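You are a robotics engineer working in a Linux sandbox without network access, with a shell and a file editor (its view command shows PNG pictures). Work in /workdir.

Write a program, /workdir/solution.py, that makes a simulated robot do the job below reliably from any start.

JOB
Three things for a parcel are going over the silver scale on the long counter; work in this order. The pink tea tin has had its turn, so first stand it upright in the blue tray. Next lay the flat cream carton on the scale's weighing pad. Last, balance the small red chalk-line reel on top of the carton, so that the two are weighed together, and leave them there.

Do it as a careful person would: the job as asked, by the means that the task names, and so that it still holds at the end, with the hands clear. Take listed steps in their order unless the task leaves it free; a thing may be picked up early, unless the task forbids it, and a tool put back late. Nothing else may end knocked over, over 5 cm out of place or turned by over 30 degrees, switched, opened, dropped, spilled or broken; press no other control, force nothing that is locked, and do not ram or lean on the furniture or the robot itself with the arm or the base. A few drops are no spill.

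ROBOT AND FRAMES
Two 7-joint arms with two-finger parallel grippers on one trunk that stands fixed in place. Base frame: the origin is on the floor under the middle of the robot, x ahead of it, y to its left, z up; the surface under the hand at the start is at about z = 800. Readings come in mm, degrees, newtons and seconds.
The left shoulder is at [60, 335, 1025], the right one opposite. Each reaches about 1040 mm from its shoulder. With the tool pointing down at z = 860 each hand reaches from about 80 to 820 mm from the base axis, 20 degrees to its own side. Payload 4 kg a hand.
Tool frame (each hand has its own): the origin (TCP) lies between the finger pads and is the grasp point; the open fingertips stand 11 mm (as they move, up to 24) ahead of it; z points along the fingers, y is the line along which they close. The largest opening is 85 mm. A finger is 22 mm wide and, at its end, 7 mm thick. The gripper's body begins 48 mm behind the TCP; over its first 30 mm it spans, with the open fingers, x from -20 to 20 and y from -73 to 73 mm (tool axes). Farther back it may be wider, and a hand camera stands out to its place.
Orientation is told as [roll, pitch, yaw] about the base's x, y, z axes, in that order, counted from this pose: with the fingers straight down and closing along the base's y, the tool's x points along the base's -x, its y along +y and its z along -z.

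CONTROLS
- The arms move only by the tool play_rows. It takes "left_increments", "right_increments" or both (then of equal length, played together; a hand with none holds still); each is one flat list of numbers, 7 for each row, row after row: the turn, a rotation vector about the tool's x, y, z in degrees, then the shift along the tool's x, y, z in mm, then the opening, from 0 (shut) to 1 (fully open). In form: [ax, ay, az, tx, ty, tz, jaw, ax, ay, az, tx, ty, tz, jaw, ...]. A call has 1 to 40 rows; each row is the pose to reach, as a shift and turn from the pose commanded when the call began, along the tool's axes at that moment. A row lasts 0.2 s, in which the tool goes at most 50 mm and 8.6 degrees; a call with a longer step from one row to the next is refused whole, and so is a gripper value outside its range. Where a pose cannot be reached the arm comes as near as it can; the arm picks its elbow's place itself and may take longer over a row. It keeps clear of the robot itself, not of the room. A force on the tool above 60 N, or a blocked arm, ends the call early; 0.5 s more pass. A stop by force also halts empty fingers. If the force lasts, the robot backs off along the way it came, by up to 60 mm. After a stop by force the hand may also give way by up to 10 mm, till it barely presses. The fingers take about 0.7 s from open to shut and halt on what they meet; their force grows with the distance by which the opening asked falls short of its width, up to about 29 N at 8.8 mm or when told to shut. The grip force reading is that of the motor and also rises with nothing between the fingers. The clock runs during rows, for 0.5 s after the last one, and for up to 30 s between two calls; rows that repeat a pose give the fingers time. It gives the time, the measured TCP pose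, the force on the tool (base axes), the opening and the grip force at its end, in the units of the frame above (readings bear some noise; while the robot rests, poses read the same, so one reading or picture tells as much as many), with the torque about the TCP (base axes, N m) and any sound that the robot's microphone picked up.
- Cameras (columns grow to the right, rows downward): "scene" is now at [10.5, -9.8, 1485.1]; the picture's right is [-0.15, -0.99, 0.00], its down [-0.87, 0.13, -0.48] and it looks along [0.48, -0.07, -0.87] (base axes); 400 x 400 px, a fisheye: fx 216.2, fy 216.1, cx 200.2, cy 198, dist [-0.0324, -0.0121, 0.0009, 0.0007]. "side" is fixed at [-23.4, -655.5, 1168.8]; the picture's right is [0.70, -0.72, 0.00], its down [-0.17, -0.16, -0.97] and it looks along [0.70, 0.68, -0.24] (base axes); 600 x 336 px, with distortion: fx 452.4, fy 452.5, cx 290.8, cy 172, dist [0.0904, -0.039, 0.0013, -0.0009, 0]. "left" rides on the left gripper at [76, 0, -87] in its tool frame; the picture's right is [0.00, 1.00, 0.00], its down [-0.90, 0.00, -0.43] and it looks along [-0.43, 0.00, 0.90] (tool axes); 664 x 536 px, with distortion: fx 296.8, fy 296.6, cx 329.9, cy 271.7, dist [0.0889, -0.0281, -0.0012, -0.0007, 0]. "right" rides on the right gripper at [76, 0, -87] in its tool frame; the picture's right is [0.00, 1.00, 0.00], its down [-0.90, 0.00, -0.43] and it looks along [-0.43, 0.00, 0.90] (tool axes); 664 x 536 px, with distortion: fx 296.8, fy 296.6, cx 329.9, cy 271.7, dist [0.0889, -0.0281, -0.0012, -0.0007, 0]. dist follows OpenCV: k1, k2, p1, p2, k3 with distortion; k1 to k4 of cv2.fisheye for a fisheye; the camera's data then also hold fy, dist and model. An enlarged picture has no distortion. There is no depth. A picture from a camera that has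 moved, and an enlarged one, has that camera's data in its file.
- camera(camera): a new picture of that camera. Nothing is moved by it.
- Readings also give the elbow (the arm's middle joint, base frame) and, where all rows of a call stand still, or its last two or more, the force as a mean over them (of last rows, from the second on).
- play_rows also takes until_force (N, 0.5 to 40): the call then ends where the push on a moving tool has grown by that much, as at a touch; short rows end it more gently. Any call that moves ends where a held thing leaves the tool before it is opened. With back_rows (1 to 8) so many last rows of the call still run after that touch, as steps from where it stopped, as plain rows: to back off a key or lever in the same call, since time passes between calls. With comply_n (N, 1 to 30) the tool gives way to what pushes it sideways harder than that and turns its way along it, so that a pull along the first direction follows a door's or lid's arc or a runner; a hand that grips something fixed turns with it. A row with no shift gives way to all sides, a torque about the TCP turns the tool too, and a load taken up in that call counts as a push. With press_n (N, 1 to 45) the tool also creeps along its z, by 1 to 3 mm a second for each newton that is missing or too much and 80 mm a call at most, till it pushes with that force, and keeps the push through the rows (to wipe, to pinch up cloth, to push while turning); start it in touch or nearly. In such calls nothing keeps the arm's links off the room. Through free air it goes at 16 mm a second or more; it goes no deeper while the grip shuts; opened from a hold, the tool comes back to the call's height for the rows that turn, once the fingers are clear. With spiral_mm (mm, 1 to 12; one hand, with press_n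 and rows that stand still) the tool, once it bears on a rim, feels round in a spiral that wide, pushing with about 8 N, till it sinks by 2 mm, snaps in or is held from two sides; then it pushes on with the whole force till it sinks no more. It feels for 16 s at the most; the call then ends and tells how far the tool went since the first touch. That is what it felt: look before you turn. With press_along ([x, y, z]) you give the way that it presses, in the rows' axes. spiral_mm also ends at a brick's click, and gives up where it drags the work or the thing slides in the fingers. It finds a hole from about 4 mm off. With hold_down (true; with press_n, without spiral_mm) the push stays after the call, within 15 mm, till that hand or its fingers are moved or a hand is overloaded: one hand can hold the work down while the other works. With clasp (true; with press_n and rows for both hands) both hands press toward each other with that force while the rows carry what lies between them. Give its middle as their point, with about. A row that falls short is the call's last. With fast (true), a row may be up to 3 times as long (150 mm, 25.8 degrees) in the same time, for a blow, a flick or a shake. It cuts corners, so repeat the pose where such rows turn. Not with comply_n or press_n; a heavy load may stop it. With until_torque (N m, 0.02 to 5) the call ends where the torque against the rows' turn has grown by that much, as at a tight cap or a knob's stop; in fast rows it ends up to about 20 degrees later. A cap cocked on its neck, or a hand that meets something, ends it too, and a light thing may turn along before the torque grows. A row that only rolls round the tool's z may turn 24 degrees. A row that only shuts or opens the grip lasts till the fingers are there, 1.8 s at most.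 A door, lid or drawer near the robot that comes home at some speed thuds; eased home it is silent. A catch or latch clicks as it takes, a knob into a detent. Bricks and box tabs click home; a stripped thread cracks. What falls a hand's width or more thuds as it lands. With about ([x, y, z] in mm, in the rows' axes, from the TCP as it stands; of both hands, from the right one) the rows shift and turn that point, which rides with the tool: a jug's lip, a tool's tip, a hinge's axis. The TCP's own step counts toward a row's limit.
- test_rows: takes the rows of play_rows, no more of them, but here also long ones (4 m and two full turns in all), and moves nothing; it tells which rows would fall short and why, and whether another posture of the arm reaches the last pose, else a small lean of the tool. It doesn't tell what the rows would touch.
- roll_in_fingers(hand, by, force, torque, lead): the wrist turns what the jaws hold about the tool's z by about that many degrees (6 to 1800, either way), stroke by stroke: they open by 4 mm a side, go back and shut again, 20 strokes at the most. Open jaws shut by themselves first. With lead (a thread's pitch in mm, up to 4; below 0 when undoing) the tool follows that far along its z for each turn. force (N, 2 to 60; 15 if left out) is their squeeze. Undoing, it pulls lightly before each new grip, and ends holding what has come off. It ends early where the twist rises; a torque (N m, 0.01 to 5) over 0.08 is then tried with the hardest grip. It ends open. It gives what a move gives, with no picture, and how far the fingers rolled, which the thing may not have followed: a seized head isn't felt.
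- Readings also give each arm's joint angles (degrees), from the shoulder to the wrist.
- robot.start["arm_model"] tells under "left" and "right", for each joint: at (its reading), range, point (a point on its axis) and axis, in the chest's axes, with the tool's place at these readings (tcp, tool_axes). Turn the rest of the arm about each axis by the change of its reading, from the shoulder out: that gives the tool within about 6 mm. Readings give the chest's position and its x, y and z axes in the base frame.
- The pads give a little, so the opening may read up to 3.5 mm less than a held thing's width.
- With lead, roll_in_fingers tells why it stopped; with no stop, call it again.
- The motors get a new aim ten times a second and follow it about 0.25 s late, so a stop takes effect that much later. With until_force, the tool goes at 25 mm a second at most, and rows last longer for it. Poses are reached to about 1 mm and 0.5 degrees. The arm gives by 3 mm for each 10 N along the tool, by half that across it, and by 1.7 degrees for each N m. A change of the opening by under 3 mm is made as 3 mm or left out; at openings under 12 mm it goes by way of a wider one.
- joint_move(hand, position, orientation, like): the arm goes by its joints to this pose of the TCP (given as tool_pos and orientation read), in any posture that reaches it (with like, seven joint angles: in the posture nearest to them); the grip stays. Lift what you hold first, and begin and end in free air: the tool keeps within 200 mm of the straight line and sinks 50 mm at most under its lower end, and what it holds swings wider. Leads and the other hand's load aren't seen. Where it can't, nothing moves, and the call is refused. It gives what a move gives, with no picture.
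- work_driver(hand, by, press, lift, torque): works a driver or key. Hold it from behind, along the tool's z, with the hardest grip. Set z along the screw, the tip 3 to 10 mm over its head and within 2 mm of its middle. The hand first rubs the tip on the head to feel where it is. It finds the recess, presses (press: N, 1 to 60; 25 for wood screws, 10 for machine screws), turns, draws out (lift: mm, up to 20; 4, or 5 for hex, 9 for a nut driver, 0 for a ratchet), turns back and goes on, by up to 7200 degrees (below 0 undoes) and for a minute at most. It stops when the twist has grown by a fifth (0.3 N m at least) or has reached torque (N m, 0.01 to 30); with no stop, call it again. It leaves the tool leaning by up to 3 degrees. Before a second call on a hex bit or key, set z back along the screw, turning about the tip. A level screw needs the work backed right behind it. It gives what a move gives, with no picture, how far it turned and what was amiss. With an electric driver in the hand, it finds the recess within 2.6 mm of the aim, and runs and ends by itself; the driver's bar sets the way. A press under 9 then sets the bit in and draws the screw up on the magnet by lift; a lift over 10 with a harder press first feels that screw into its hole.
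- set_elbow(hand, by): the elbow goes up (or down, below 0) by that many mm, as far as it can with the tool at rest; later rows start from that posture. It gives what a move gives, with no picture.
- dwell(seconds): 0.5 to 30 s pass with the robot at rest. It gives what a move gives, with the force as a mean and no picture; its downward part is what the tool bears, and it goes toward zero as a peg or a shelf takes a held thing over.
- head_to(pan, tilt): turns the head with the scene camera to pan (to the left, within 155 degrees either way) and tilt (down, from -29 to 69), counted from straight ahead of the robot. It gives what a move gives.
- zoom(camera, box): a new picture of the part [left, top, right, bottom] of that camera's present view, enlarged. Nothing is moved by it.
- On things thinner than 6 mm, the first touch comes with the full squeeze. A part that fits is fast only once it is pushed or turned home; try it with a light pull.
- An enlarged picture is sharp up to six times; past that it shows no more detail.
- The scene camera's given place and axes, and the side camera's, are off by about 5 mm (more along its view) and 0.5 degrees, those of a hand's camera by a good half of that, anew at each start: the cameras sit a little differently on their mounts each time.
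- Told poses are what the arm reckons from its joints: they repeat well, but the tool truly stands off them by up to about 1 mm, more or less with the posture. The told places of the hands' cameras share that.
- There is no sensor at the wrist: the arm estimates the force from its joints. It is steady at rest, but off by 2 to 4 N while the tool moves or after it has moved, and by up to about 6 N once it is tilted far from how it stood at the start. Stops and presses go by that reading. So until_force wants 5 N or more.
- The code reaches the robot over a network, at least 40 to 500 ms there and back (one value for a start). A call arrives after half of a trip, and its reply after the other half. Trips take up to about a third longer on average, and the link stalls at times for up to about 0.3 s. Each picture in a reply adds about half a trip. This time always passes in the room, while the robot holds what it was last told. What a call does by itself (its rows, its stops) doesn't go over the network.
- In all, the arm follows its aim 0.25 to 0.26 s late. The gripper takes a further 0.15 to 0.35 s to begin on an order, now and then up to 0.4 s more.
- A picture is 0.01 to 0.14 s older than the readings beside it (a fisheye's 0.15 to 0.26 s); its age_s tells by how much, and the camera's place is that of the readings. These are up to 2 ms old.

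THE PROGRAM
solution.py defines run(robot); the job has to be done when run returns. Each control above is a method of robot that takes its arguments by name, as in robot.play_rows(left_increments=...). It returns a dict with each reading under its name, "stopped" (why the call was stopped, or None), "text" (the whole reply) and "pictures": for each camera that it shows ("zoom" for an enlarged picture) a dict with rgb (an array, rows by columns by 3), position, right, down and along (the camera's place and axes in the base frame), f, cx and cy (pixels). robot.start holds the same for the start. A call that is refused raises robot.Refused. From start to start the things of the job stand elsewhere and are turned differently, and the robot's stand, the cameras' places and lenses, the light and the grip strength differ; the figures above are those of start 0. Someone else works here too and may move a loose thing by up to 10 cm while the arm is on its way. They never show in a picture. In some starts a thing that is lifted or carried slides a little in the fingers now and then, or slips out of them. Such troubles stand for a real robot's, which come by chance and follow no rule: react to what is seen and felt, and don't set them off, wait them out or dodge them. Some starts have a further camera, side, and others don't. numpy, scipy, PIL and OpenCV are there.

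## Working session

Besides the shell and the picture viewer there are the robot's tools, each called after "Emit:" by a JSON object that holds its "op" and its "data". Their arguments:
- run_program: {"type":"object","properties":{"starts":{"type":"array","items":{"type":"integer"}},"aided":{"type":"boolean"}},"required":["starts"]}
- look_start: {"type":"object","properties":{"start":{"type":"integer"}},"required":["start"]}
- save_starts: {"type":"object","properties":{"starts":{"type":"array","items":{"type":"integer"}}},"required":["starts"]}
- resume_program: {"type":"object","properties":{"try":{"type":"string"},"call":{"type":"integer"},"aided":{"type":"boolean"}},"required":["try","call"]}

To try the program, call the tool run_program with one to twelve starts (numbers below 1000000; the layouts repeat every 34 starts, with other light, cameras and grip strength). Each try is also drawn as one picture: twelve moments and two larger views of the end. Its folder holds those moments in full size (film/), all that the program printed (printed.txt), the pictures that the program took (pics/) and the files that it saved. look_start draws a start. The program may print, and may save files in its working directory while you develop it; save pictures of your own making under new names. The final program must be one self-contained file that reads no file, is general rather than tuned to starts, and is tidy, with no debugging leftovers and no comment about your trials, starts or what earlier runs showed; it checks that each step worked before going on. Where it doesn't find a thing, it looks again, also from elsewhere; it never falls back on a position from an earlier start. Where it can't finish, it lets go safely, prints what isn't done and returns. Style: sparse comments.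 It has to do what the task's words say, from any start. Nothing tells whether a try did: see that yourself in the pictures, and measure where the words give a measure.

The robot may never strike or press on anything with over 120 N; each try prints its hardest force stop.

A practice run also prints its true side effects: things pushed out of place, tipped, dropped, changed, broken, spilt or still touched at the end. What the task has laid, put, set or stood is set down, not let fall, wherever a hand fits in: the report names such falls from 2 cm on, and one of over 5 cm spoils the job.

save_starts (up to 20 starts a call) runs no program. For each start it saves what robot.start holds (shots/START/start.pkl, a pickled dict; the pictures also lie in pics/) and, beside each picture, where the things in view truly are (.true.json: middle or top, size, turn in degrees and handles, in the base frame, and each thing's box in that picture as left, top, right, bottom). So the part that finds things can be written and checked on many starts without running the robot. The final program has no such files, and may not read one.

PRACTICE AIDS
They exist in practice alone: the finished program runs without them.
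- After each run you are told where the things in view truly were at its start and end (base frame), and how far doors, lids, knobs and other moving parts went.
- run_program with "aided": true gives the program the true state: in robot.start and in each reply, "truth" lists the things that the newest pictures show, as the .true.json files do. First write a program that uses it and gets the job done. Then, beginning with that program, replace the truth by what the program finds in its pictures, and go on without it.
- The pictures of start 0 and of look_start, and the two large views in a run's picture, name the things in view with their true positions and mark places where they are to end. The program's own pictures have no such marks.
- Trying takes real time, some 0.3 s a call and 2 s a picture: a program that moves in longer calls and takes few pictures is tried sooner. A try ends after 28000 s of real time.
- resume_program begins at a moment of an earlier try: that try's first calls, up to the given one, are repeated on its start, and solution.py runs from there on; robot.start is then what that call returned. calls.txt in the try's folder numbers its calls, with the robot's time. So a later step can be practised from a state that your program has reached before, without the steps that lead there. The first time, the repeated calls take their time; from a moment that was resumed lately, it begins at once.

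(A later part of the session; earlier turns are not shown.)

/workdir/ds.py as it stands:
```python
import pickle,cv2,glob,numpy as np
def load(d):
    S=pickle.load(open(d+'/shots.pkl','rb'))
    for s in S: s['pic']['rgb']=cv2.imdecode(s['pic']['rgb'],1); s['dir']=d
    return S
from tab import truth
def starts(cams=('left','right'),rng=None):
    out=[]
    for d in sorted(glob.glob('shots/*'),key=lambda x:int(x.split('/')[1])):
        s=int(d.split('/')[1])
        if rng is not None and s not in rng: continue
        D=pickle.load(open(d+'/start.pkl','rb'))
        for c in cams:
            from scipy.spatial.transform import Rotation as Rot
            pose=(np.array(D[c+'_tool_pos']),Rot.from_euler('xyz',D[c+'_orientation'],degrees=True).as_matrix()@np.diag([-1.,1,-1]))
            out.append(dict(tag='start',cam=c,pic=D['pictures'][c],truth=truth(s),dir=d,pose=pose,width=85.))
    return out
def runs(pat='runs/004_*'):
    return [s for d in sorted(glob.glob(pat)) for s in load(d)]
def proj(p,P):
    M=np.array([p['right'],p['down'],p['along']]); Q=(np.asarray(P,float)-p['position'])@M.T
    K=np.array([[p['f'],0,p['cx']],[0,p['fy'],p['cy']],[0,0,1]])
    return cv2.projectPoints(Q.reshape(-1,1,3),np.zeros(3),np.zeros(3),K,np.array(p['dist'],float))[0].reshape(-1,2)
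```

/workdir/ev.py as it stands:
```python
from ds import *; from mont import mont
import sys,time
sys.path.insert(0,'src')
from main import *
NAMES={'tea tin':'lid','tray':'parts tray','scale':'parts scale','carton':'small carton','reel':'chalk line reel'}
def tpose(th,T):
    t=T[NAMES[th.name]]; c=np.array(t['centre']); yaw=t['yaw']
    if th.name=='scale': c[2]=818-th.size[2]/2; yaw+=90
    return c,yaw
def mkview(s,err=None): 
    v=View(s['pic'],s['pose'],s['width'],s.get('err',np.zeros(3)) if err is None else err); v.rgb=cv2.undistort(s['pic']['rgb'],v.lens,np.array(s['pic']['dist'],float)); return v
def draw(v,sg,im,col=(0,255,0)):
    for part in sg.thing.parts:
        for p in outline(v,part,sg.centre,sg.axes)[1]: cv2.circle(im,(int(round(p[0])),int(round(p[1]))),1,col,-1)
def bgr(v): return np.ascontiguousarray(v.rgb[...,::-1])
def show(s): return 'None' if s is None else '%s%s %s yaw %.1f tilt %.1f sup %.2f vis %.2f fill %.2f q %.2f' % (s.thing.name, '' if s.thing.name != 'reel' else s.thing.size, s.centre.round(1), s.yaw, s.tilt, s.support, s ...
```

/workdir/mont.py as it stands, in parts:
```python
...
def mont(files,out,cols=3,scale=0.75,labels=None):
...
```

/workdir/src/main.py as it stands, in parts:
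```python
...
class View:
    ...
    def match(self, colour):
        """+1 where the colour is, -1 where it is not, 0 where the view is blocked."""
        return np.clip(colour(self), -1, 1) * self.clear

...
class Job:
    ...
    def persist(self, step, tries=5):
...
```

Emit:
{"op": "run_program", "data": {"starts": [23,24,25,26,27,28,29,30,31,32,33], "aided": true}}

```text
start 23: the program ran to its end; ended at 156 s after 97 calls; force stops 0; side effects: none; picture: runs/008_start23/film.png
truly, at the start (base frame, mm): tea tin middle [448.0, 139.0, 874.0], turned -90.0 degrees; parts tray middle [430.0, 359.0, 820.0], turned 0.0 degrees; small carton middle [407.0, -235.0, 809.0], turned 29.0 degrees; parts scale pan top [448.0, 139.0, 818.0], turned -90.0 degrees; chalk line reel middle [468.0, -55.0, 813.0], turned -165.0 degrees; lid middle [448.0, 139.0, 925.0], turned -90.0 degrees; concealed hinge arm middle [394.0, 327.0, 811.0], turned to -0.0 degrees (shut 0.0, open 100.0); concealed hinge middle [347.0, 328.0, 810.0], turned -2.0 degrees; parts scale middle [430.0, 139.0, 809.0], turned -90.0 degrees; parts scale tare button middle [344.0, 84.0, 819.0], slid to -0.0 (shut 0.0, open 2.0); disc sander middle [373.0, -464.0, 856.0], turned -58.0 degrees; rubbing stone middle [672.0, 394.0, 810.0], turned -35.0 degrees
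truly, at the end (base frame, mm): tea tin middle [485.0, 376.0, 860.0], turned -90.0 degrees; parts tray middle [430.0, 359.0, 820.0], turned 0.0 degrees; small carton middle [447.0, 139.0, 827.0], turned 91.0 degrees; parts scale pan top [448.0, 139.0, 818.0], turned -90.0 degrees; chalk line reel middle [447.0, 137.0, 849.0], turned -90.0 degrees; lid middle [485.0, 376.0, 911.0], turned -90.0 degrees; disc sander switch middle [376.0, -470.0, 871.0], slid to 0.0 (shut 0.0, open 12.0); disc sander middle [373.0, -464.0, 856.0], turned -58.0 degrees; wad of brown packing middle [520.0, 700.0, 870.0], turned -90.0 degrees; concealed hinge arm middle [394.0, 327.0, 811.0], turned to -0.0 degrees (shut 0.0, open 100.0); concealed hinge middle [347.0, 328.0, 810.0], turned -2.0 degrees; parts scale tare button middle [344.0, 84.0, 819.0], slid to -0.0 (shut 0.0, open 2.0); parts scale middle [430.0, 139.0, 809.0], turned -90.0 degrees; rubbing stone middle [672.0, 394.0, 810.0], turned -35.0 degrees
truly, parts that move: concealed hinge arm turns from 0 (shut) to 100 (open) degrees: -0 at the start, -0 to -0 on the way, -0 at the end; parts scale tare button slides from 0 (shut) to 2 (open) mm: -0 at the start, -0 to -0 on the way, -0 at the end; disc sander switch slides from 0 (shut) to 12 (open) mm: 0 at the start, 0 to 0 on the way, 0 at the end; right middle base cupboard door turns from 0 (shut) to 100 (open) degrees: 0 at the start, 0 to 0 on the way, 0 at the end
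Done: the tin stands in the tray, and the reel rests on the carton on the scale's pad.

start 24: the program ran to its end; ended at 171 s after 92 calls; force stops 0; side effects: none; picture: runs/008_start24/film.png
truly, at the start (base frame, mm): tea tin middle [548.0, 60.0, 874.0], turned -90.0 degrees; parts tray middle [530.0, 280.0, 820.0], turned 0.0 degrees; small carton middle [769.0, -248.0, 809.0], turned -46.0 degrees; parts scale pan top [548.0, 60.0, 818.0], turned -90.0 degrees; chalk line reel middle [448.0, -247.0, 813.0], turned 84.0 degrees; lid middle [548.0, 60.0, 925.0], turned -90.0 degrees; concealed hinge middle [447.0, 249.0, 810.0], turned -2.0 degrees; concealed hinge arm middle [494.0, 248.0, 811.0], turned to -0.0 degrees (shut 0.0, open 100.0); disc sander switch middle [476.0, -470.0, 871.0], slid to 0.0 (shut 0.0, open 12.0); parts scale tare button middle [444.0, 5.0, 819.0], slid to -0.0 (shut 0.0, open 2.0); parts scale middle [530.0, 60.0, 809.0], turned -90.0 degrees; disc sander middle [473.0, -464.0, 856.0], turned -58.0 degrees
truly, at the end (base frame, mm): tea tin middle [574.0, 289.0, 860.0], turned -92.0 degrees; parts tray middle [530.0, 280.0, 820.0], turned 0.0 degrees; small carton middle [769.0, -248.0, 809.0], turned -46.0 degrees; parts scale pan top [548.0, 60.0, 818.0], turned -90.0 degrees; chalk line reel middle [448.0, -247.0, 813.0], turned 84.0 degrees; water level tube middle [834.0, 27.0, 808.0]; lid middle [574.0, 289.0, 911.0], turned -92.0 degrees; disc sander middle [473.0, -464.0, 856.0], turned -58.0 degrees; wad of brown packing middle [620.0, 700.0, 870.0], turned -90.0 degrees; concealed hinge middle [447.0, 249.0, 810.0], turned -2.0 degrees; parts scale middle [530.0, 60.0, 809.0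], turned -90.0 degrees; concealed hinge arm middle [494.0, 248.0, 811.0], turned to -0.0 degrees (shut 0.0, open 100.0); parts scale tare button middle [444.0, 5.0, 819.0], slid to -0.0 (shut 0.0, open 2.0)
truly, parts that move: concealed hinge arm turns from 0 (shut) to 100 (open) degrees: -0 at the start, -0 to -0 on the way, -0 at the end; disc sander switch slides from 0 (shut) to 12 (open) mm: 0 at the start, 0 to 0 on the way, 0 at the end; parts scale tare button slides from 0 (shut) to 2 (open) mm: -0 at the start, -0 to -0 on the way, -0 at the end
lay carton on pad: the arm fell short of its aim
lay carton on pad: the arm fell short of its aim
lay carton on pad: the arm fell short of its aim
lay carton on pad: the arm fell short of its aim
lay carton on pad: the arm fell short of its aim
Stopped (the arm fell short of its aim). Not done: lay carton on pad, balance reel on carton

start 25: the program ran to its end; ended at 497 s after 357 calls; force stops 0; side effects: none; picture: runs/008_start25/film.png
truly, at the start (base frame, mm): tea tin middle [448.0, 135.0, 874.0], turned -90.0 degrees; parts tray middle [430.0, 355.0, 820.0], turned 0.0 degrees; small carton middle [636.0, -204.0, 809.0], turned -20.0 degrees; parts scale pan top [448.0, 135.0, 818.0], turned -90.0 degrees; chalk line reel middle [419.0, -162.0, 813.0], turned -30.0 degrees; lid middle [448.0, 135.0, 925.0], turned -90.0 degrees; parts scale middle [430.0, 135.0, 809.0], turned -90.0 degrees; parts scale tare button middle [344.0, 80.0, 819.0], slid to -0.0 (shut 0.0, open 2.0); concealed hinge arm middle [394.0, 323.0, 811.0], turned to -0.0 degrees (shut 0.0, open 100.0); concealed hinge middle [347.0, 324.0, 810.0], turned -2.0 degrees; disc sander switch middle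 [376.0, -420.0, 871.0], slid to 0.0 (shut 0.0, open 12.0); disc sander middle [373.0, -414.0, 856.0], turned -58.0 degrees; rubbing stone middle [672.0, 390.0, 810.0], turned -35.0 degrees; yellow bowl middle [660.0, -100.0, 1516.0], turned -90.0 degrees
truly, at the end (base frame, mm): tea tin middle [479.0, 353.0, 860.0], turned -90.0 degrees; parts tray middle [430.0, 355.0, 820.0], turned 0.0 degrees; small carton middle [448.0, 136.0, 827.0], turned -90.0 degrees; parts scale pan top [448.0, 135.0, 818.0], turned -90.0 degrees; chalk line reel middle [419.0, -162.0, 813.0], turned -30.0 degrees; parts scale middle [430.0, 135.0, 809.0], turned -90.0 degrees; parts scale tare button middle [344.0, 80.0, 819.0], slid to -0.0 (shut 0.0, open 2.0); lid middle [479.0, 353.0, 911.0], turned -90.0 degrees; concealed hinge arm middle [394.0, 323.0, 811.0], turned to -0.0 degrees (shut 0.0, open 100.0); concealed hinge middle [347.0, 324.0, 810.0], turned -2.0 degrees; water level tube middle [734.0, 77.0, 808.0]; rubbing stone middle [672.0, 390.0, 810.0], turned -35.0 degrees; wad of brown packing middle [520.0, 750.0, 870.0], turned -90.0 degrees
truly, parts that move: parts scale tare button slides from 0 (shut) to 2 (open) mm: -0 at the start, -0 to -0 on the way, -0 at the end; concealed hinge arm turns from 0 (shut) to 100 (open) degrees: -0 at the start, -0 to -0 on the way, -0 at the end; disc sander switch slides from 0 (shut) to 12 (open) mm: 0 at the start, 0 to 0 on the way, 0 at the end
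lay carton on pad: it is not seen in the hand
lay carton on pad: the carton keeps getting away from the fingers
lay carton on pad: the carton keeps getting away from the fingers
lay carton on pad: the carton keeps getting away from the fingers
lay carton on pad: the carton keeps getting away from the fingers
Stopped (the carton keeps getting away from the fingers). Not done: lay carton on pad, balance reel on carton

start 26: the program ran to its end; ended at 128 s after 99 calls; force stops 0; side effects: none; picture: runs/008_start26/film.png
truly, at the start (base frame, mm): tea tin middle [548.0, 89.0, 874.0], turned -90.0 degrees; parts tray middle [445.0, 358.0, 820.0], turned -95.0 degrees; small carton middle [733.0, -212.0, 809.0], turned 116.0 degrees; parts scale pan top [548.0, 89.0, 818.0], turned -90.0 degrees; chalk line reel middle [506.0, -205.0, 813.0], turned 125.0 degrees; lid middle [548.0, 89.0, 925.0], turned -90.0 degrees; parts scale tare button middle [444.0, 34.0, 819.0], slid to -0.0 (shut 0.0, open 2.0); parts scale middle [530.0, 89.0, 809.0], turned -90.0 degrees; concealed hinge arm middle [416.0, 396.0, 811.0], turned to -0.0 degrees (shut 0.0, open 100.0); concealed hinge middle [422.0, 443.0, 810.0], turned -97.0 degrees; disc sander switch middle [476.0, -420.0, 871.0], slid to 0.0 (shut 0.0, open 12.0); disc sander middle [473.0, -414.0, 856.0], turned -58.0 degrees
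truly, at the end (base frame, mm): tea tin middle [439.0, 307.0, 860.0], turned -90.0 degrees; parts tray middle [445.0, 358.0, 820.0], turned -95.0 degrees; small carton middle [550.0, 89.0, 827.0], turned 90.0 degrees; parts scale pan top [548.0, 89.0, 818.0], turned -90.0 degrees; chalk line reel middle [552.0, 88.0, 849.0], turned 90.0 degrees; lid middle [439.0, 307.0, 911.0], turned -90.0 degrees; disc sander switch middle [476.0, -420.0, 871.0], slid to 0.0 (shut 0.0, open 12.0); disc sander middle [473.0, -414.0, 856.0], turned -58.0 degrees; concealed hinge middle [422.0, 443.0, 810.0], turned -97.0 degrees; concealed hinge arm middle [416.0, 396.0, 811.0], turned to -0.0 degrees (shut 0.0, open 100.0); parts scale tare button middle [444.0, 34.0, 819.0], slid to -0.0 (shut 0.0, open 2.0); parts scale middle [530.0, 89.0, 809.0], turned -90.0 degrees; wad of brown packing middle [620.0, 750.0, 870.0], turned -90.0 degrees
truly, parts that move: parts scale tare button slides from 0 (shut) to 2 (open) mm: -0 at the start, -0 to -0 on the way, -0 at the end; concealed hinge arm turns from 0 (shut) to 100 (open) degrees: -0 at the start, -0 to -0 on the way, -0 at the end; disc sander switch slides from 0 (shut) to 12 (open) mm: 0 at the start, 0 to 0 on the way, 0 at the end; right middle base cupboard door turns from 0 (shut) to 100 (open) degrees: 0 at the start, 0 to 0 on the way, 0 at the end
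Done: the tin stands in the tray, and the reel rests on the carton on the scale's pad.

start 27: the program ran to its end; ended at 167 s after 109 calls; force stops 0; side effects: none; picture: runs/008_start27/film.png
truly, at the start (base frame, mm): tea tin middle [498.0, 74.0, 874.0], turned -90.0 degrees; parts tray middle [416.0, 308.0, 820.0], turned 171.0 degrees; small carton middle [556.0, -245.0, 809.0], turned -11.0 degrees; parts scale pan top [498.0, 74.0, 818.0], turned -90.0 degrees; chalk line reel middle [379.0, -197.0, 813.0], turned -21.0 degrees; lid middle [498.0, 74.0, 925.0], turned -90.0 degrees; parts scale tare button middle [394.0, 19.0, 819.0], slid to -0.0 (shut 0.0, open 2.0); parts scale middle [480.0, 74.0, 809.0], turned -90.0 degrees; concealed hinge arm middle [456.0, 335.0, 811.0], turned to -0.0 degrees (shut 0.0, open 100.0); concealed hinge middle [503.0, 326.0, 810.0], turned 170.0 degrees
truly, at the end (base frame, mm): tea tin middle [370.0, 294.0, 860.0], turned -91.0 degrees; parts tray middle [416.0, 308.0, 820.0], turned 171.0 degrees; small carton middle [498.0, 75.0, 827.0], turned -90.0 degrees; parts scale pan top [498.0, 74.0, 818.0], turned -90.0 degrees; chalk line reel middle [498.0, 72.0, 849.0], turned 90.0 degrees; lid middle [370.0, 294.0, 911.0], turned -91.0 degrees; parts scale tare button middle [394.0, 19.0, 819.0], slid to -0.0 (shut 0.0, open 2.0); disc sander switch middle [426.0, -470.0, 871.0], slid to 0.0 (shut 0.0, open 12.0); disc sander middle [423.0, -464.0, 856.0], turned -58.0 degrees; concealed hinge arm middle [456.0, 335.0, 811.0], turned to -0.0 degrees (shut 0.0, open 100.0); parts scale middle [480.0, 74.0, 809.0], turned -90.0 degrees; wad of brown packing middle [570.0, 700.0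, 870.0], turned -90.0 degrees; concealed hinge middle [503.0, 326.0, 810.0], turned 170.0 degrees
truly, parts that move: parts scale tare button slides from 0 (shut) to 2 (open) mm: -0 at the start, -0 to -0 on the way, -0 at the end; concealed hinge arm turns from 0 (shut) to 100 (open) degrees: -0 at the start, -0 to -0 on the way, -0 at the end; disc sander switch slides from 0 (shut) to 12 (open) mm: 0 at the start, 0 to 0 on the way, 0 at the end; right middle base cupboard door turns from 0 (shut) to 100 (open) degrees: 0 at the start, 0 to 0 on the way, 0 at the end
Done: the tin stands in the tray, and the reel rests on the carton on the scale's pad.

start 28: the program ran to its end; ended at 168 s after 97 calls; force stops 0; side effects: none; picture: runs/008_start28/film.png
truly, at the start (base frame, mm): tea tin middle [548.0, 143.0, 874.0], turned -90.0 degrees; parts tray middle [530.0, 363.0, 820.0], turned 0.0 degrees; small carton middle [633.0, -148.0, 809.0], turned 6.0 degrees; parts scale pan top [548.0, 143.0, 818.0], turned -90.0 degrees; chalk line reel middle [455.0, -2.0, 813.0], turned 16.0 degrees; lid middle [548.0, 143.0, 925.0], turned -90.0 degrees; parts scale tare button middle [444.0, 88.0, 819.0], slid to -0.0 (shut 0.0, open 2.0); concealed hinge middle [447.0, 332.0, 810.0], turned -2.0 degrees; concealed hinge arm middle [494.0, 331.0, 811.0], turned to -0.0 degrees (shut 0.0, open 100.0); parts scale middle [530.0, 143.0, 809.0], turned -90.0 degrees
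truly, at the end (base frame, mm): tea tin middle [587.0, 382.0, 860.0], turned -91.0 degrees; parts tray middle [530.0, 363.0, 820.0], turned 0.0 degrees; small carton middle [553.0, 144.0, 827.0], turned 90.0 degrees; parts scale pan top [548.0, 143.0, 818.0], turned -90.0 degrees; chalk line reel middle [554.0, 144.0, 849.0], turned 90.0 degrees; lid middle [587.0, 382.0, 911.0], turned -91.0 degrees; disc sander switch middle [476.0, -470.0, 871.0], slid to 0.0 (shut 0.0, open 12.0); disc sander middle [473.0, -464.0, 856.0], turned -58.0 degrees; concealed hinge middle [447.0, 332.0, 810.0], turned -2.0 degrees; concealed hinge arm middle [494.0, 331.0, 811.0], turned to -0.0 degrees (shut 0.0, open 100.0); parts scale tare button middle [444.0, 88.0, 819.0], slid to -0.0 (shut 0.0, open 2.0); wad of brown packing middle [620.0, 700.0, 870.0], turned -90.0 degrees; parts scale middle [530.0, 143.0, 809.0], turned -90.0 degrees
truly, parts that move: parts scale tare button slides from 0 (shut) to 2 (open) mm: -0 at the start, -0 to -0 on the way, -0 at the end; concealed hinge arm turns from 0 (shut) to 100 (open) degrees: -0 at the start, -0 to -0 on the way, -0 at the end; disc sander switch slides from 0 (shut) to 12 (open) mm: 0 at the start, 0 to 0 on the way, 0 at the end; left middle base cupboard door turns from 0 (shut) to 100 (open) degrees: 0 at the start, 0 to 0 on the way, 0 at the end
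Done: the tin stands in the tray, and the reel rests on the carton on the scale's pad.

start 29: the program ran to its end; ended at 167 s after 133 calls; force stops 0; side effects: none; picture: runs/008_start29/film.png
truly, at the start (base frame, mm): tea tin middle [498.0, 79.0, 874.0], turned -90.0 degrees; parts tray middle [480.0, 299.0, 820.0], turned 0.0 degrees; small carton middle [406.0, -199.0, 809.0], turned -1.0 degrees; parts scale pan top [498.0, 79.0, 818.0], turned -90.0 degrees; chalk line reel middle [528.0, -255.0, 813.0], turned 122.0 degrees; lid middle [498.0, 79.0, 925.0], turned -90.0 degrees; concealed hinge arm middle [444.0, 267.0, 811.0], turned to -0.0 degrees (shut 0.0, open 100.0); concealed hinge middle [397.0, 268.0, 810.0], turned -2.0 degrees; parts scale middle [480.0, 79.0, 809.0], turned -90.0 degrees; parts scale tare button middle [394.0, 24.0, 819.0], slid to -0.0 (shut 0.0, open 2.0); disc sander switch middle [426.0, -520.0, 871.0], slid to 0.0 (shut 0.0, open 12.0); rubbing stone middle [722.0, 334.0, 810.0], turned -35.0 degrees; disc sander middle [423.0, -514.0, 856.0], turned -58.0 degrees
truly, at the end (base frame, mm): tea tin middle [540.0, 299.0, 860.0], turned -88.0 degrees; parts tray middle [480.0, 299.0, 820.0], turned 0.0 degrees; small carton middle [498.0, 136.0, 827.0], turned 90.0 degrees; parts scale pan top [498.0, 79.0, 818.0], turned -90.0 degrees; chalk line reel middle [499.0, 134.0, 849.0], turned 90.0 degrees; lid middle [540.0, 299.0, 911.0], turned -88.0 degrees; parts scale tare button middle [394.0, 24.0, 819.0], slid to -0.0 (shut 0.0, open 2.0); wad of brown packing middle [570.0, 650.0, 870.0], turned -90.0 degrees; disc sander switch middle [426.0, -520.0, 871.0], slid to 0.0 (shut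 0.0, open 12.0); parts scale middle [480.0, 79.0, 809.0], turned -90.0 degrees; disc sander middle [423.0, -514.0, 856.0], turned -58.0 degrees; concealed hinge middle [397.0, 268.0, 810.0], turned -2.0 degrees; concealed hinge arm middle [444.0, 267.0, 811.0], turned to -0.0 degrees (shut 0.0, open 100.0)
truly, parts that move: concealed hinge arm turns from 0 (shut) to 100 (open) degrees: -0 at the start, -0 to -0 on the way, -0 at the end; parts scale tare button slides from 0 (shut) to 2 (open) mm: -0 at the start, -0 to -0 on the way, -0 at the end; disc sander switch slides from 0 (shut) to 12 (open) mm: 0 at the start, 0 to 0 on the way, 0 at the end
Done: the tin stands in the tray, and the reel rests on the carton on the scale's pad.

start 30: the program ran to its end; ended at 179 s after 133 calls; force stops 0; side effects: none; picture: runs/008_start30/film.png
truly, at the start (base frame, mm): tea tin middle [498.0, 120.0, 874.0], turned -90.0 degrees; parts tray middle [480.0, 340.0, 820.0], turned 0.0 degrees; small carton middle [440.0, -132.0, 809.0], turned -153.0 degrees; parts scale pan top [498.0, 120.0, 818.0], turned -90.0 degrees; chalk line reel middle [553.0, -174.0, 813.0], turned 29.0 degrees; lid middle [498.0, 120.0, 925.0], turned -90.0 degrees; parts scale middle [480.0, 120.0, 809.0], turned -90.0 degrees; parts scale tare button middle [394.0, 65.0, 819.0], slid to -0.0 (shut 0.0, open 2.0); concealed hinge arm middle [444.0, 308.0, 811.0], turned to -0.0 degrees (shut 0.0, open 100.0); concealed hinge middle [397.0, 309.0, 810.0], turned -2.0 degrees
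truly, at the end (base frame, mm): tea tin middle [531.0, 355.0, 860.0], turned -90.0 degrees; parts tray middle [480.0, 340.0, 820.0], turned 0.0 degrees; small carton middle [498.0, 123.0, 827.0], turned -90.0 degrees; parts scale pan top [498.0, 120.0, 818.0], turned -90.0 degrees; chalk line reel middle [498.0, 123.0, 849.0], turned 90.0 degrees; lid middle [531.0, 355.0, 911.0], turned -90.0 degrees; disc sander switch middle [426.0, -470.0, 871.0], slid to 0.0 (shut 0.0, open 12.0); disc sander middle [423.0, -464.0, 856.0], turned -58.0 degrees; parts scale tare button middle [394.0, 65.0, 819.0], slid to -0.0 (shut 0.0, open 2.0); concealed hinge middle [397.0, 309.0, 810.0], turned -2.0 degrees; concealed hinge arm middle [444.0, 308.0, 811.0], turned to -0.0 degrees (shut 0.0, open 100.0); wad of brown packing middle [570.0, 700.0, 870.0], turned -90.0 degrees; parts scale middle [480.0, 120.0, 809.0], turned -90.0 degrees
truly, parts that move: parts scale tare button slides from 0 (shut) to 2 (open) mm: -0 at the start, -0 to -0 on the way, -0 at the end; concealed hinge arm turns from 0 (shut) to 100 (open) degrees: -0 at the start, -0 to -0 on the way, -0 at the end; disc sander switch slides from 0 (shut) to 12 (open) mm: 0 at the start, 0 to 0 on the way, 0 at the end
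balance reel on carton: it slipped out of the fingers
Done: the tin stands in the tray, and the reel rests on the carton on the scale's pad.

start 31: the program ran to its end; ended at 175 s after 138 calls; force stops 0; side effects: none; picture: runs/008_start31/film.png
truly, at the start (base frame, mm): tea tin middle [548.0, 61.0, 874.0], turned -90.0 degrees; parts tray middle [511.0, 259.0, 820.0], turned -177.0 degrees; small carton middle [616.0, -144.0, 809.0], turned -76.0 degrees; parts scale pan top [548.0, 61.0, 818.0], turned -90.0 degrees; chalk line reel middle [531.0, -248.0, 813.0], turned -79.0 degrees; lid middle [548.0, 61.0, 925.0], turned -90.0 degrees; parts scale middle [530.0, 61.0, 809.0], turned -90.0 degrees; parts scale tare button middle [444.0, 6.0, 819.0], slid to -0.0 (shut 0.0, open 2.0); concealed hinge arm middle [545.0, 293.0, 811.0], turned to -0.0 degrees (shut 0.0, open 100.0); concealed hinge middle [592.0, 295.0, 810.0], turned -178.0 degrees; disc sander switch middle [476.0, -470.0, 871.0], slid to 0.0 (shut 0.0, open 12.0); disc sander middle [473.0, -464.0, 856.0], turned -58.0 degrees
truly, at the end (base frame, mm): tea tin middle [474.0, 241.0, 860.0], turned -90.0 degrees; parts tray middle [511.0, 259.0, 820.0], turned -177.0 degrees; small carton middle [548.0, 96.0, 827.0], turned 94.0 degrees; parts scale pan top [548.0, 61.0, 818.0], turned -90.0 degrees; chalk line reel middle [549.0, 93.0, 849.0], turned -87.0 degrees; parts scale tare button middle [444.0, 6.0, 819.0], slid to -0.0 (shut 0.0, open 2.0); disc sander switch middle [476.0, -470.0, 871.0], slid to 0.0 (shut 0.0, open 12.0); lid middle [474.0, 241.0, 911.0], turned -90.0 degrees; disc sander middle [473.0, -464.0, 856.0], turned -58.0 degrees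; parts scale middle [530.0, 61.0, 809.0], turned -90.0 degrees; wad of brown packing middle [620.0, 700.0, 870.0], turned -90.0 degrees; concealed hinge arm middle [545.0, 293.0, 811.0], turned to -0.0 degrees (shut 0.0, open 100.0); concealed hinge middle [592.0, 295.0, 810.0], turned -178.0 degrees
truly, parts that move: parts scale tare button slides from 0 (shut) to 2 (open) mm: -0 at the start, -0 to -0 on the way, -0 at the end; concealed hinge arm turns from 0 (shut) to 100 (open) degrees: -0 at the start, -0 to -0 on the way, -0 at the end; disc sander switch slides from 0 (shut) to 12 (open) mm: 0 at the start, 0 to 0 on the way, 0 at the end; right middle base cupboard door turns from 0 (shut) to 100 (open) degrees: 0 at the start, 0 to 0 on the way, 0 at the end
Done: the tin stands in the tray, and the reel rests on the carton on the scale's pad.

start 32: the program ran to its end; ended at 318 s after 219 calls; force stops 0; side effects: none; picture: runs/008_start32/film.png
truly, at the start (base frame, mm): tea tin middle [548.0, 107.0, 874.0], turned -90.0 degrees; parts tray middle [530.0, 327.0, 820.0], turned 0.0 degrees; small carton middle [601.0, -224.0, 809.0], turned 129.0 degrees; chalk line reel middle [624.0, -85.0, 813.0], turned 102.0 degrees; lid middle [548.0, 107.0, 925.0], turned -90.0 degrees; concealed hinge arm middle [494.0, 295.0, 811.0], turned to -0.0 degrees (shut 0.0, open 100.0); concealed hinge middle [447.0, 296.0, 810.0], turned -2.0 degrees; parts scale middle [530.0, 107.0, 809.0], turned -90.0 degrees; parts scale tare button middle [444.0, 52.0, 819.0], slid to -0.0 (shut 0.0, open 2.0); disc sander switch middle [476.0, -470.0, 871.0], slid to 0.0 (shut 0.0, open 12.0); rubbing stone middle [772.0, 362.0, 810.0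], turned -35.0 degrees; disc sander middle [473.0, -464.0, 856.0], turned -58.0 degrees
truly, at the end (base frame, mm): tea tin middle [578.0, 337.0, 860.0], turned -90.0 degrees; parts tray middle [530.0, 327.0, 820.0], turned 0.0 degrees; small carton middle [547.0, 109.0, 827.0], turned 89.0 degrees; parts scale pan top [548.0, 107.0, 818.0], turned -90.0 degrees; chalk line reel middle [548.0, 108.0, 849.0], turned 89.0 degrees; parts scale tare button middle [444.0, 52.0, 819.0], slid to -0.0 (shut 0.0, open 2.0); parts scale middle [530.0, 107.0, 809.0], turned -90.0 degrees; lid middle [578.0, 337.0, 911.0], turned -90.0 degrees; concealed hinge middle [447.0, 296.0, 810.0], turned -2.0 degrees; concealed hinge arm middle [494.0, 295.0, 811.0], turned to -0.0 degrees (shut 0.0, open 100.0); wad of brown packing middle [620.0, 700.0, 870.0], turned -90.0 degrees
truly, parts that move: concealed hinge arm turns from 0 (shut) to 100 (open) degrees: -0 at the start, -0 to -0 on the way, -0 at the end; parts scale tare button slides from 0 (shut) to 2 (open) mm: -0 at the start, -0 to -0 on the way, -0 at the end; disc sander switch slides from 0 (shut) to 12 (open) mm: 0 at the start, 0 to 0 on the way, 0 at the end
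balance reel on carton: the reel does not rest on the carton
lay carton on pad: the carton is nowhere to be seen
lay carton on pad: the carton is nowhere to be seen
lay carton on pad: the carton is nowhere to be seen
lay carton on pad: the carton is nowhere to be seen
lay carton on pad: the carton is nowhere to be seen
Stopped (the carton is nowhere to be seen). Not done: balance reel on carton

start 33: the program ran to its end; ended at 187 s after 130 calls; force stops 0; side effects: none; picture: runs/008_start33/film.png
truly, at the start (base frame, mm): tea tin middle [498.0, 149.0, 874.0], turned -90.0 degrees; parts tray middle [480.0, 369.0, 820.0], turned 0.0 degrees; small carton middle [575.0, -139.0, 809.0], turned 33.0 degrees; parts scale pan top [498.0, 149.0, 818.0], turned -90.0 degrees; chalk line reel middle [459.0, -158.0, 813.0], turned -105.0 degrees; lid middle [498.0, 149.0, 925.0], turned -90.0 degrees; concealed hinge middle [397.0, 338.0, 810.0], turned -2.0 degrees; concealed hinge arm middle [444.0, 337.0, 811.0], turned to -0.0 degrees (shut 0.0, open 100.0); parts scale middle [480.0, 149.0, 809.0], turned -90.0 degrees; parts scale tare button middle [394.0, 94.0, 819.0], slid to -0.0 (shut 0.0, open 2.0); disc sander switch middle [426.0, -470.0, 871.0], slid to 0.0 (shut 0.0, open 12.0); disc sander middle [423.0, -464.0, 856.0], turned -58.0 degrees
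truly, at the end (base frame, mm): tea tin middle [541.0, 381.0, 860.0], turned -89.0 degrees; parts tray middle [480.0, 369.0, 820.0], turned 0.0 degrees; small carton middle [498.0, 201.0, 827.0], turned 90.0 degrees; parts scale pan top [498.0, 149.0, 818.0], turned -90.0 degrees; chalk line reel middle [496.0, 203.0, 849.0], turned -89.0 degrees; lid middle [541.0, 381.0, 911.0], turned -89.0 degrees; disc sander switch middle [426.0, -470.0, 871.0], slid to 0.0 (shut 0.0, open 12.0); disc sander middle [423.0, -464.0, 856.0], turned -58.0 degrees; concealed hinge middle [397.0, 338.0, 810.0], turned -2.0 degrees; concealed hinge arm middle [444.0, 337.0, 811.0], turned to -0.0 degrees (shut 0.0, open 100.0); wad of brown packing middle [570.0, 700.0, 870.0], turned -90.0 degrees; parts scale tare button middle [394.0, 94.0, 819.0], slid to -0.0 (shut 0.0, open 2.0); parts scale middle [480.0, 149.0, 809.0], turned -90.0 degrees
truly, parts that move: concealed hinge arm turns from 0 (shut) to 100 (open) degrees: -0 at the start, -0 to -0 on the way, -0 at the end; parts scale tare button slides from 0 (shut) to 2 (open) mm: -0 at the start, -0 to -0 on the way, -0 at the end; disc sander switch slides from 0 (shut) to 12 (open) mm: 0 at the start, 0 to 0 on the way, 0 at the end
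Done: the tin stands in the tray, and the reel rests on the carton on the scale's pad.
```

```bash
cd /workdir && cat > lg.sh <<'EOF'
sed -E 's/\[[-0-9, ]+\] +(stopped[^<]{0,60})?/ \1/; s/<persist.*//; s/np.float64//g; s/([0-9]\.[0-9])[0-9]+/\1/g' | cut -c1-${1:-170}
EOF
for s in 29 31 33; do echo "== $s"; grep -E 'scale|pad_of|truth small|#####|look.*find_pad' runs/008_start$s/log.txt | sh lg.sh; done; echo == 24; grep -B9 -m1 '#####' runs/008_start24/log.txt | cut -c1-200
```

```text
== 29
  look 17 right search<find_pad<lay_carton_on_pad
     detect scale [480.7  79.2 814. ] yaw 0.1 tilt 0.0 sup 0.7 vis 1.0 fill 0.9
55.7 right [ 480.5   80.5 1015.6] -20 0 w 85.2 0.0 F [-0.1, -0.3, -0.3]  move<move_near<look_down_on<find_pad
  look 18 right look_down_on<find_pad<lay_carton_on_pad
     detect scale [480.2  78.5 814. ] yaw 0.1 tilt 0.0 sup 0.7 vis 1.0 fill 1.0
     pad_of [498.2   78.5 818.       ]
      truth small carton [406.0, -199.0, 852.0] -1.0 0
      truth small carton [500.0, 83.0, 848.0] 90.0 3
     fit scale [479.6  78.6 814. ] yaw -0.1 tilt 0.0 sup 0.9 vis 0.6 fill 0.9
      truth small carton [499.0, 80.0, 856.0] 90.0 3
     fit scale [479.4  78.6 814. ] yaw -0.1 tilt 0.0 sup 0.9 vis 0.7 fill 0.9
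      truth small carton [500.0, 80.0, 827.0] 90.0 0
  look 28 right search<find_pad<balance_reel_on_carton
     detect scale [479.7  77.9 814. ] yaw -0.1 tilt 0.0 sup 0.7 vis 0.9 fill 0.7
95.6 right [ 479.4   78.  1014.8] -90 0 w 75.7 0.0 F [0.5, -0.9, -0.3]  move<move_near<look_down_on<find_pad
  look 29 right look_down_on<find_pad<balance_reel_on_carton
     detect scale [479.6 129.7 814. ] yaw -0.2 tilt 0.0 sup 0.5 vis 1.0 fill 0.8
     pad_of [497.6 129.6 818.        ]
  look 31 right search<find_pad<lay_carton_on_pad
     detect scale [479.3  78.1 814. ] yaw -0.2 tilt 0.0 sup 0.7 vis 0.9 fill 0.7
98.9 right [ 477.8   78.6 1015.5] -90 0 w 75.7 0.0 F [0.0, 1.0, 0.0]  move<move_near<look_down_on<find_pad
  look 32 right look_down_on<find_pad<lay_carton_on_pad
     detect scale [479.1 130.1 814. ] yaw -0.1 tilt 0.0 sup 0.5 vis 1.0 fill 0.8
     pad_of [497.1 130.0 818.        ]
      truth small carton [499.0, 80.0, 852.0] 90.0 0
      truth small carton [498.0, 132.0, 853.0] 89.0 0
     fit scale [480.4 132.4 814. ] yaw 0.0 tilt 0.0 sup 0.6 vis 0.6 fill 0.5
      truth small carton [498.0, 136.0, 857.0] 89.0 0
     fit scale [479.5 132.9 814. ] yaw -0.0 tilt 0.0 sup 0.7 vis 0.6 fill 0.5
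      truth small carton [498.0, 136.0, 827.0] 90.0 0
##### Done: the tin stands in the tray, and the reel rests on the carton on the scale's pad.
== 31
  look 16 right search<find_pad<lay_carton_on_pad
     detect scale [532.1  61.8 814. ] yaw 0.2 tilt 0.0 sup 0.7 vis 0.9 fill 1.0
52.6 right [ 531.2   62.1 1013. ] -20 0 w 85.2 0.0 F [0.2, -0.3, -0.7]  move<move_near<look_down_on<find_pad
  look 17 right look_down_on<find_pad<lay_carton_on_pad
     detect scale [531.3  60.5 814. ] yaw 0.3 tilt 0.0 sup 0.7 vis 1.0 fill 1.0
     pad_of [549.2  60.6 818.        ]
      truth small carton [563.0, -120.0, 809.0] -76.0 0
      truth small carton [543.0, -111.0, 809.0] -75.0 0
      truth small carton [543.0, -112.0, 852.0] -75.0 0
      truth small carton [549.0, 63.0, 855.0] 90.0 0
     fit scale [530.1  58.6 814. ] yaw 0.8 tilt 0.0 sup 0.9 vis 0.6 fill 0.9
      truth small carton [550.0, 63.0, 827.0] 90.0 0
  look 29 right search<find_pad<balance_reel_on_carton
     detect scale [529.4  90.6 814. ] yaw 3.6 tilt 0.0 sup 0.5 vis 1.0 fill 0.7
105.0 right [ 529.4   89.7 1014.7] -90 0 w 75.7 0.1 F [-0.5, -0.4, 0.1]  move<move_near<look_down_on<find_pad
  look 30 right look_down_on<find_pad<balance_reel_on_carton
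     detect scale [529.4  91.9 814. ] yaw 3.5 tilt 0.0 sup 0.5 vis 1.0 fill 0.7
     pad_of [547.3  92.9  818.        ]
  look 32 right search<find_pad<lay_carton_on_pad
     detect scale [529.   90.5 814. ] yaw 3.6 tilt 0.0 sup 0.5 vis 1.0 fill 0.7
108.7 right [ 528.    90.2 1015.5] -90 0 w 75.7 0.0 F [-0.2, 1.5, -1.0]  move<move_near<look_down_on<find_pad
  look 33 right look_down_on<find_pad<lay_carton_on_pad
     detect scale [529.3  91.8 814. ] yaw 3.5 tilt 0.0 sup 0.5 vis 1.0 fill 0.7
     pad_of [547.3   92.8 818.        ]
      truth small carton [550.0, 62.0, 852.0] 91.0 0
      truth small carton [547.0, 95.0, 854.0] 94.0 1
     fit scale [530.5  92.5 814. ] yaw 3.8 tilt 0.0 sup 0.7 vis 0.6 fill 0.7
      truth small carton [548.0, 96.0, 827.0] 94.0 0
##### Done: the tin stands in the tray, and the reel rests on the carton on the scale's pad.
== 33
  look 17 right search<find_pad<lay_carton_on_pad
     detect scale [476.8 149.  814. ] yaw 0.3 tilt 0.0 sup 0.7 vis 1.0 fill 0.9
62.5 right [ 477.   149.  1013.5] -20 -15 w 85.0 0.2 F [0.5, -2.6, -0.3]  move<move_near<look_down_on<find_pad
  look 18 right look_down_on<find_pad<lay_carton_on_pad
     detect scale [479.2 147.6 814. ] yaw 0.4 tilt 0.0 sup 0.6 vis 0.7 fill 1.0
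     pad_of [497.2 147.7 818.        ]
      truth small carton [575.0, -138.0, 849.0] 32.0 1
      truth small carton [499.0, 149.0, 853.0] 90.0 1
     fit scale [478.5 148.7 814. ] yaw 0.2 tilt 0.0 sup 0.9 vis 0.6 fill 0.9
      truth small carton [499.0, 149.0, 827.0] 90.0 0
  look 27 right search<find_pad<balance_reel_on_carton
     detect scale [478.2 147.9 814. ] yaw 0.5 tilt 0.0 sup 0.7 vis 0.9 fill 0.7
102.8 right [ 478.7  147.5 1015. ] -90 15 w 75.3 0.1 F [-1.1, -0.8, 0.2]  move<move_near<look_down_on<find_pad
  look 28 right look_down_on<find_pad<balance_reel_on_carton
     detect scale [477.9 199.6 814. ] yaw 0.1 tilt 0.0 sup 0.5 vis 0.9 fill 0.7
     pad_of [495.9 199.6 818.        ]
  look 30 right search<find_pad<lay_carton_on_pad
     detect scale [477.8 148.  814. ] yaw 0.8 tilt 0.0 sup 0.7 vis 0.9 fill 0.7
107.5 right [ 478.4  147.4 1015.3] -90 15 w 75.3 0.0 F [-1.0, -1.1, -1.5]  move<move_near<look_down_on<find_pad
  look 31 right look_down_on<find_pad<lay_carton_on_pad
     detect scale [478.3 199.6 814. ] yaw 0.3 tilt 0.0 sup 0.5 vis 0.9 fill 0.7
     pad_of [496.2 199.6  818.        ]
      truth small carton [498.0, 149.0, 851.0] 91.0 0
      truth small carton [498.0, 201.0, 849.0] 90.0 1
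     fit scale [478.6 201.4 814. ] yaw 0.4 tilt 0.0 sup 0.6 vis 0.6 fill 0.5
      truth small carton [498.0, 201.0, 827.0] 90.0 0
##### Done: the tin stands in the tray, and the reel rests on the carton on the scale's pad.
== 24
     detect carton [ 764.4 -247.5  809. ] yaw 132.9 tilt 0.0 sup 1.00 vis 1.00 fill 0.94
82.7 right [ 764.  -247.8  963.7] -20 -15 w 85.2 0.1 F [0.5, 0.6, 1.2] [5, 52, -14, 44, 20, 74, 144]  move<move_near<look_down_on<inspect
  look 20 right look_down_on<inspect<pick_up<lay_carton_on_pad
     detect carton [ 769.1 -247.9  809. ] yaw 133.3 tilt 0.0 sup 1.00 vis 1.00 fill 0.99
     fit carton [ 768.7 -248.   810.8] yaw 133.4 tilt 1.2 sup 1.00 vis 1.00 fill 0.97
     measure carton [ 769.1 -247.9  809. ] yaw 133.3 tilt 0.0 sup 1.00 vis 1.00 fill 0.99
     Grasp(yaw=np.float64(-226.72795445684008), lean=16.0, width=60, margin=8.0, along=0.0, put_yaw=np.float64(-90.20798675086584))
85.5 right [ 763.5 -248.   964.1] -20 -15 w 76.4 0.1 F [0.5, 0.8, 1.1] [5, 52, -14, 44, 20, 74, 144]  set_jaws<close_in<pick_up<lay_carton_on_pad
89.3 right [ 762.9 -247.6  963.5] -65 -8 w 76.4 0.0 F [1.6, -0.2, 0.5] [10, 70, -6, 2, 14, 106, 107]  move<move_near<close_in<pick_up
##### lay carton on pad: the arm fell short of its aim
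```

```bash
cd /workdir && echo == 25; grep -B16 -A34 -m1 '#####' runs/008_start25/log.txt | grep -vE 'rise|set_jaws' | sh lg.sh 150; echo == 32;  grep -B12 -A10 -m1 '#####' runs/008_start32/log.txt | sh lg.sh 150
```

```text
== 25
     fit carton [ 635.5 -204.8  809. ] yaw 160.4 tilt 0.0 sup 1.0 vis 1.0 fill 0.9
87.4 right [ 635.5 -204.7  845.2] -20 0 w 76.5 0.1 F [-0.2, -0.1, 0.0]  move<close_in<pick_up<lay_carton_on_pad
  look 23 right close_in<pick_up<lay_carton_on_pad
     fit carton [ 635.9 -204.9  809. ] yaw 160.3 tilt 0.0 sup 1.0 vis 1.0 fill 0.9
90.1 right [ 636.1 -204.6  821.5] -20 0 w 76.5 0.2 F [0.2, 0.7, 0.7]  move<close_in<pick_up<lay_carton_on_pad
  look 24 right close_in<pick_up<lay_carton_on_pad
     fit carton [ 636.1 -205.   809. ] yaw 160.3 tilt 0.0 sup 0.9 vis 0.8 fill 0.9
93.8 right [ 636.6 -205.3  865.7] -20 0 w 59.2 11.7 F [0.2, -0.2, -2.2]  move<carry<put_on<lay_carton_on_pad
      truth small carton [637.0, -204.0, 852.0] -20.0 0
  look 25 right carry<put_on<lay_carton_on_pad
     in_hand carton [ 637.1 -204.9  851.3] yaw 160.3 tilt 0.3 sup 0.9 vis 0.7 fill 0.9
99.3 right [447.4 134.2 866.1] -90 0 w 59.2 10.7 F [0.5, -1.0, -1.3]  move<carry<put_on<lay_carton_on_pad
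      truth small carton [448.0, 136.0, 853.0] -90.0 0
  look 26 right carry<put_on<lay_carton_on_pad
     in_hand None
##### lay carton on pad: it is not seen in the hand
104.2 right [447.4 134.4 839.8] -90 0 w 59.2 11.8 F [0.2, 0.5, -0.3]  stopped in row 16 (right hand): the force on the tool changed by as mu move<lowe
105.7 right [447.5 134.5 839.8] -90 0 w 59.2 11.5 F [0.2, 0.6, -0.8]  stopped in row 3 (right hand): the force on the tool changed by as muc move<lowe
      truth small carton [448.0, 136.0, 827.0] -90.0 0
  look 27 right search<find_pad<lay_carton_on_pad
     detect scale [429.3 132.8 814. ] yaw 0.1 tilt 0.0 sup 0.7 vis 1.0 fill 0.7
112.9 right [ 429.3  133.3 1013.6] -90 0 w 76.0 0.2 F [0.4, 0.7, -0.1]  move<move_near<look_down_on<find_pad
  look 28 right look_down_on<find_pad<lay_carton_on_pad
     detect scale [429.  185.6 814. ] yaw 0.0 tilt 0.0 sup 0.5 vis 1.0 fill 0.8
     pad_of [447.0 185.5 818.        ]
117.3 right [ 637.9 -204.3  963.8] -90 0 w 76.0 0.1 F [-0.1, -0.4, 0.0]  move<move_near<look_down_on<inspect
  look 29 right look_down_on<inspect<pick_up<lay_carton_on_pad
     detect None
     measure None
     detect None
  look 30 right search<inspect<pick_up<lay_carton_on_pad
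     detect None
122.5 right [ 409.1 -130.8 1141.2] -20 0 w 76.0 0.1 F [-0.2, -0.3, 0.4]  move<move_near<visit<search
  look 31 right search<inspect<pick_up<lay_carton_on_pad
     detect carton [446.  134.6 827. ] yaw 89.8 tilt 0.0 sup 0.8 vis 1.0 fill 1.0
127.3 right [445.9 134.9 964.5] -20 0 w 75.5 0.0 F [-0.3, 0.6, 0.2]  move<move_near<look_down_on<inspect
  look 32 right look_down_on<inspect<pick_up<lay_carton_on_pad
     detect carton [447.4 134.6 827. ] yaw 90.1 tilt 0.0 sup 0.9 vis 1.0 fill 0.9
     fit carton [446.2 134.5 830.1] yaw 90.8 tilt 3.1 sup 0.9 vis 1.0 fill 0.9
     measure carton [447.4 134.6 827. ] yaw 90.1 tilt 0.0 sup 0.9 vis 1.0 fill 0.9
     Grasp(yaw=(-89.9), lean=0.0, width=60, margin=8.0, along=0.0, put_yaw=(-89.9))
133.3 right [446.9 134.8 965.6] -90 0 w 76.0 0.0 F [-1.2, -0.8, -0.1]  move<move_near<close_in<pick_up
135.0 right [447.6 134.3 897.1] -90 0 w 75.5 0.0 F [0.8, 0.3, -0.1]  move<close_in<pick_up<lay_carton_on_pad
  look 33 right close_in<pick_up<lay_carton_on_pad
     fit carton [447.  134.4 827. ] yaw 90.1 tilt 0.0 sup 0.8 vis 1.0 fill 0.9
138.3 right [446.6 134.2 862.4] -90 0 w 75.5 0.0 F [-0.5, -0.3, 0.7]  move<close_in<pick_up<lay_carton_on_pad
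== 32
160.9 right [547.8 108.7 964.6] -91 0 w 56.0 0.1 F [-1.4, 3.2, -1.0]  move<move_near<rise<put_on
161.7 right [548.5 107.5 964.6] -92 0 w 56.0 0.0 F [-1.0, 1.5, -0.2]  move<move_near<look_down_on<inspect
      truth chalk line reel [548.0, 108.0, 849.0] 89.0 0
  look 46 right look_down_on<inspect<balance_reel_on_carton
     detect reel(55, 40, 26) [547.6 106.9 849. ] yaw 88.3 tilt 0.0 sup 1.0 vis 1.0 fill 0.7
     fit reel(55, 40, 26) [547.6 107.1 849.9] yaw 88.5 tilt 2.6 sup 1.0 vis 1.0 fill 0.7
     measure reel(55, 40, 26) [547.6 106.9 849. ] yaw 88.3 tilt 0.0 sup 1.0 vis 1.0 fill 0.7
163.4 right [547.2 107.4 965.6] -92 0 w 56.0 0.0 F [-1.2, 0.6, 0.2]  move<move_near<look_down_on<inspect
  look 47 right look_down_on<inspect<balance_reel_on_carton
     detect carton [547.1 107.7 827. ] yaw 88.5 tilt 0.0 sup 0.9 vis 1.0 fill 0.6
     fit carton [547.1 107.4 826.9] yaw 88.5 tilt 2.5 sup 0.9 vis 1.0 fill 0.6
     measure carton [547.1 107.7 827. ] yaw 88.5 tilt 0.0 sup 0.9 vis 1.0 fill 0.6
##### balance reel on carton: the reel does not rest on the carton
165.2 right [ 547.1  106.7 1005. ] -92 0 w 56.0 0.1 F [-1.9, 1.6, -2.7]  move<rise<let_go
  look 48 right search<find_pad<balance_reel_on_carton
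     detect scale [530.2 107.2 814. ] yaw -0.3 tilt 0.0 sup 1.0 vis 0.9 fill 0.7
167.0 right [ 530.1  107.2 1015.1] -92 15 w 56.0 0.0 F [-0.4, 2.8, 0.8]  move<move_near<look_down_on<find_pad
  look 49 right look_down_on<find_pad<balance_reel_on_carton
     detect scale [530.1 156.8 814. ] yaw -0.2 tilt 0.0 sup 0.6 vis 0.9 fill 0.7
     pad_of [548.0 156.7 818.        ]
169.2 right [546.4 107.6 964.2] -92 0 w 56.0 0.1 F [-1.2, 1.3, -1.1]  move<move_near<look_down_on<inspect
  look 50 right look_down_on<inspect<balance_reel_on_carton
     detect carton [547.1 107.4 827. ] yaw 88.4 tilt 0.0 sup 0.9 vis 1.0 fill 0.6
```

```bash
cd /workdir && cat > sh2.py <<'EOF'
from ev import *
import main
ims=[];lab=[]
for a in sys.argv[1:]:
    d,i,col=a.split(':'); s=load(glob.glob('runs/'+d)[0])[int(i)]; v=mkview(s)
    m=v.match(getattr(main,col)); im=bgr(v)
    ims+= [im, cv2.cvtColor(((m+1)*127).astype(np.uint8),cv2.COLOR_GRAY2BGR)]; lab+=[a,'']
mont(ims,'m.png',cols=4,scale=0.55,labels=lab)
EOF
python sh2.py 008_start29:29:silver 008_start31:30:silver 008_start33:28:silver 008_start25:28:silver 008_start32:49:silver 008_start25:26:cream 008_start29:18:silver 008_start25:34:cream
```

```text
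(no output)
```

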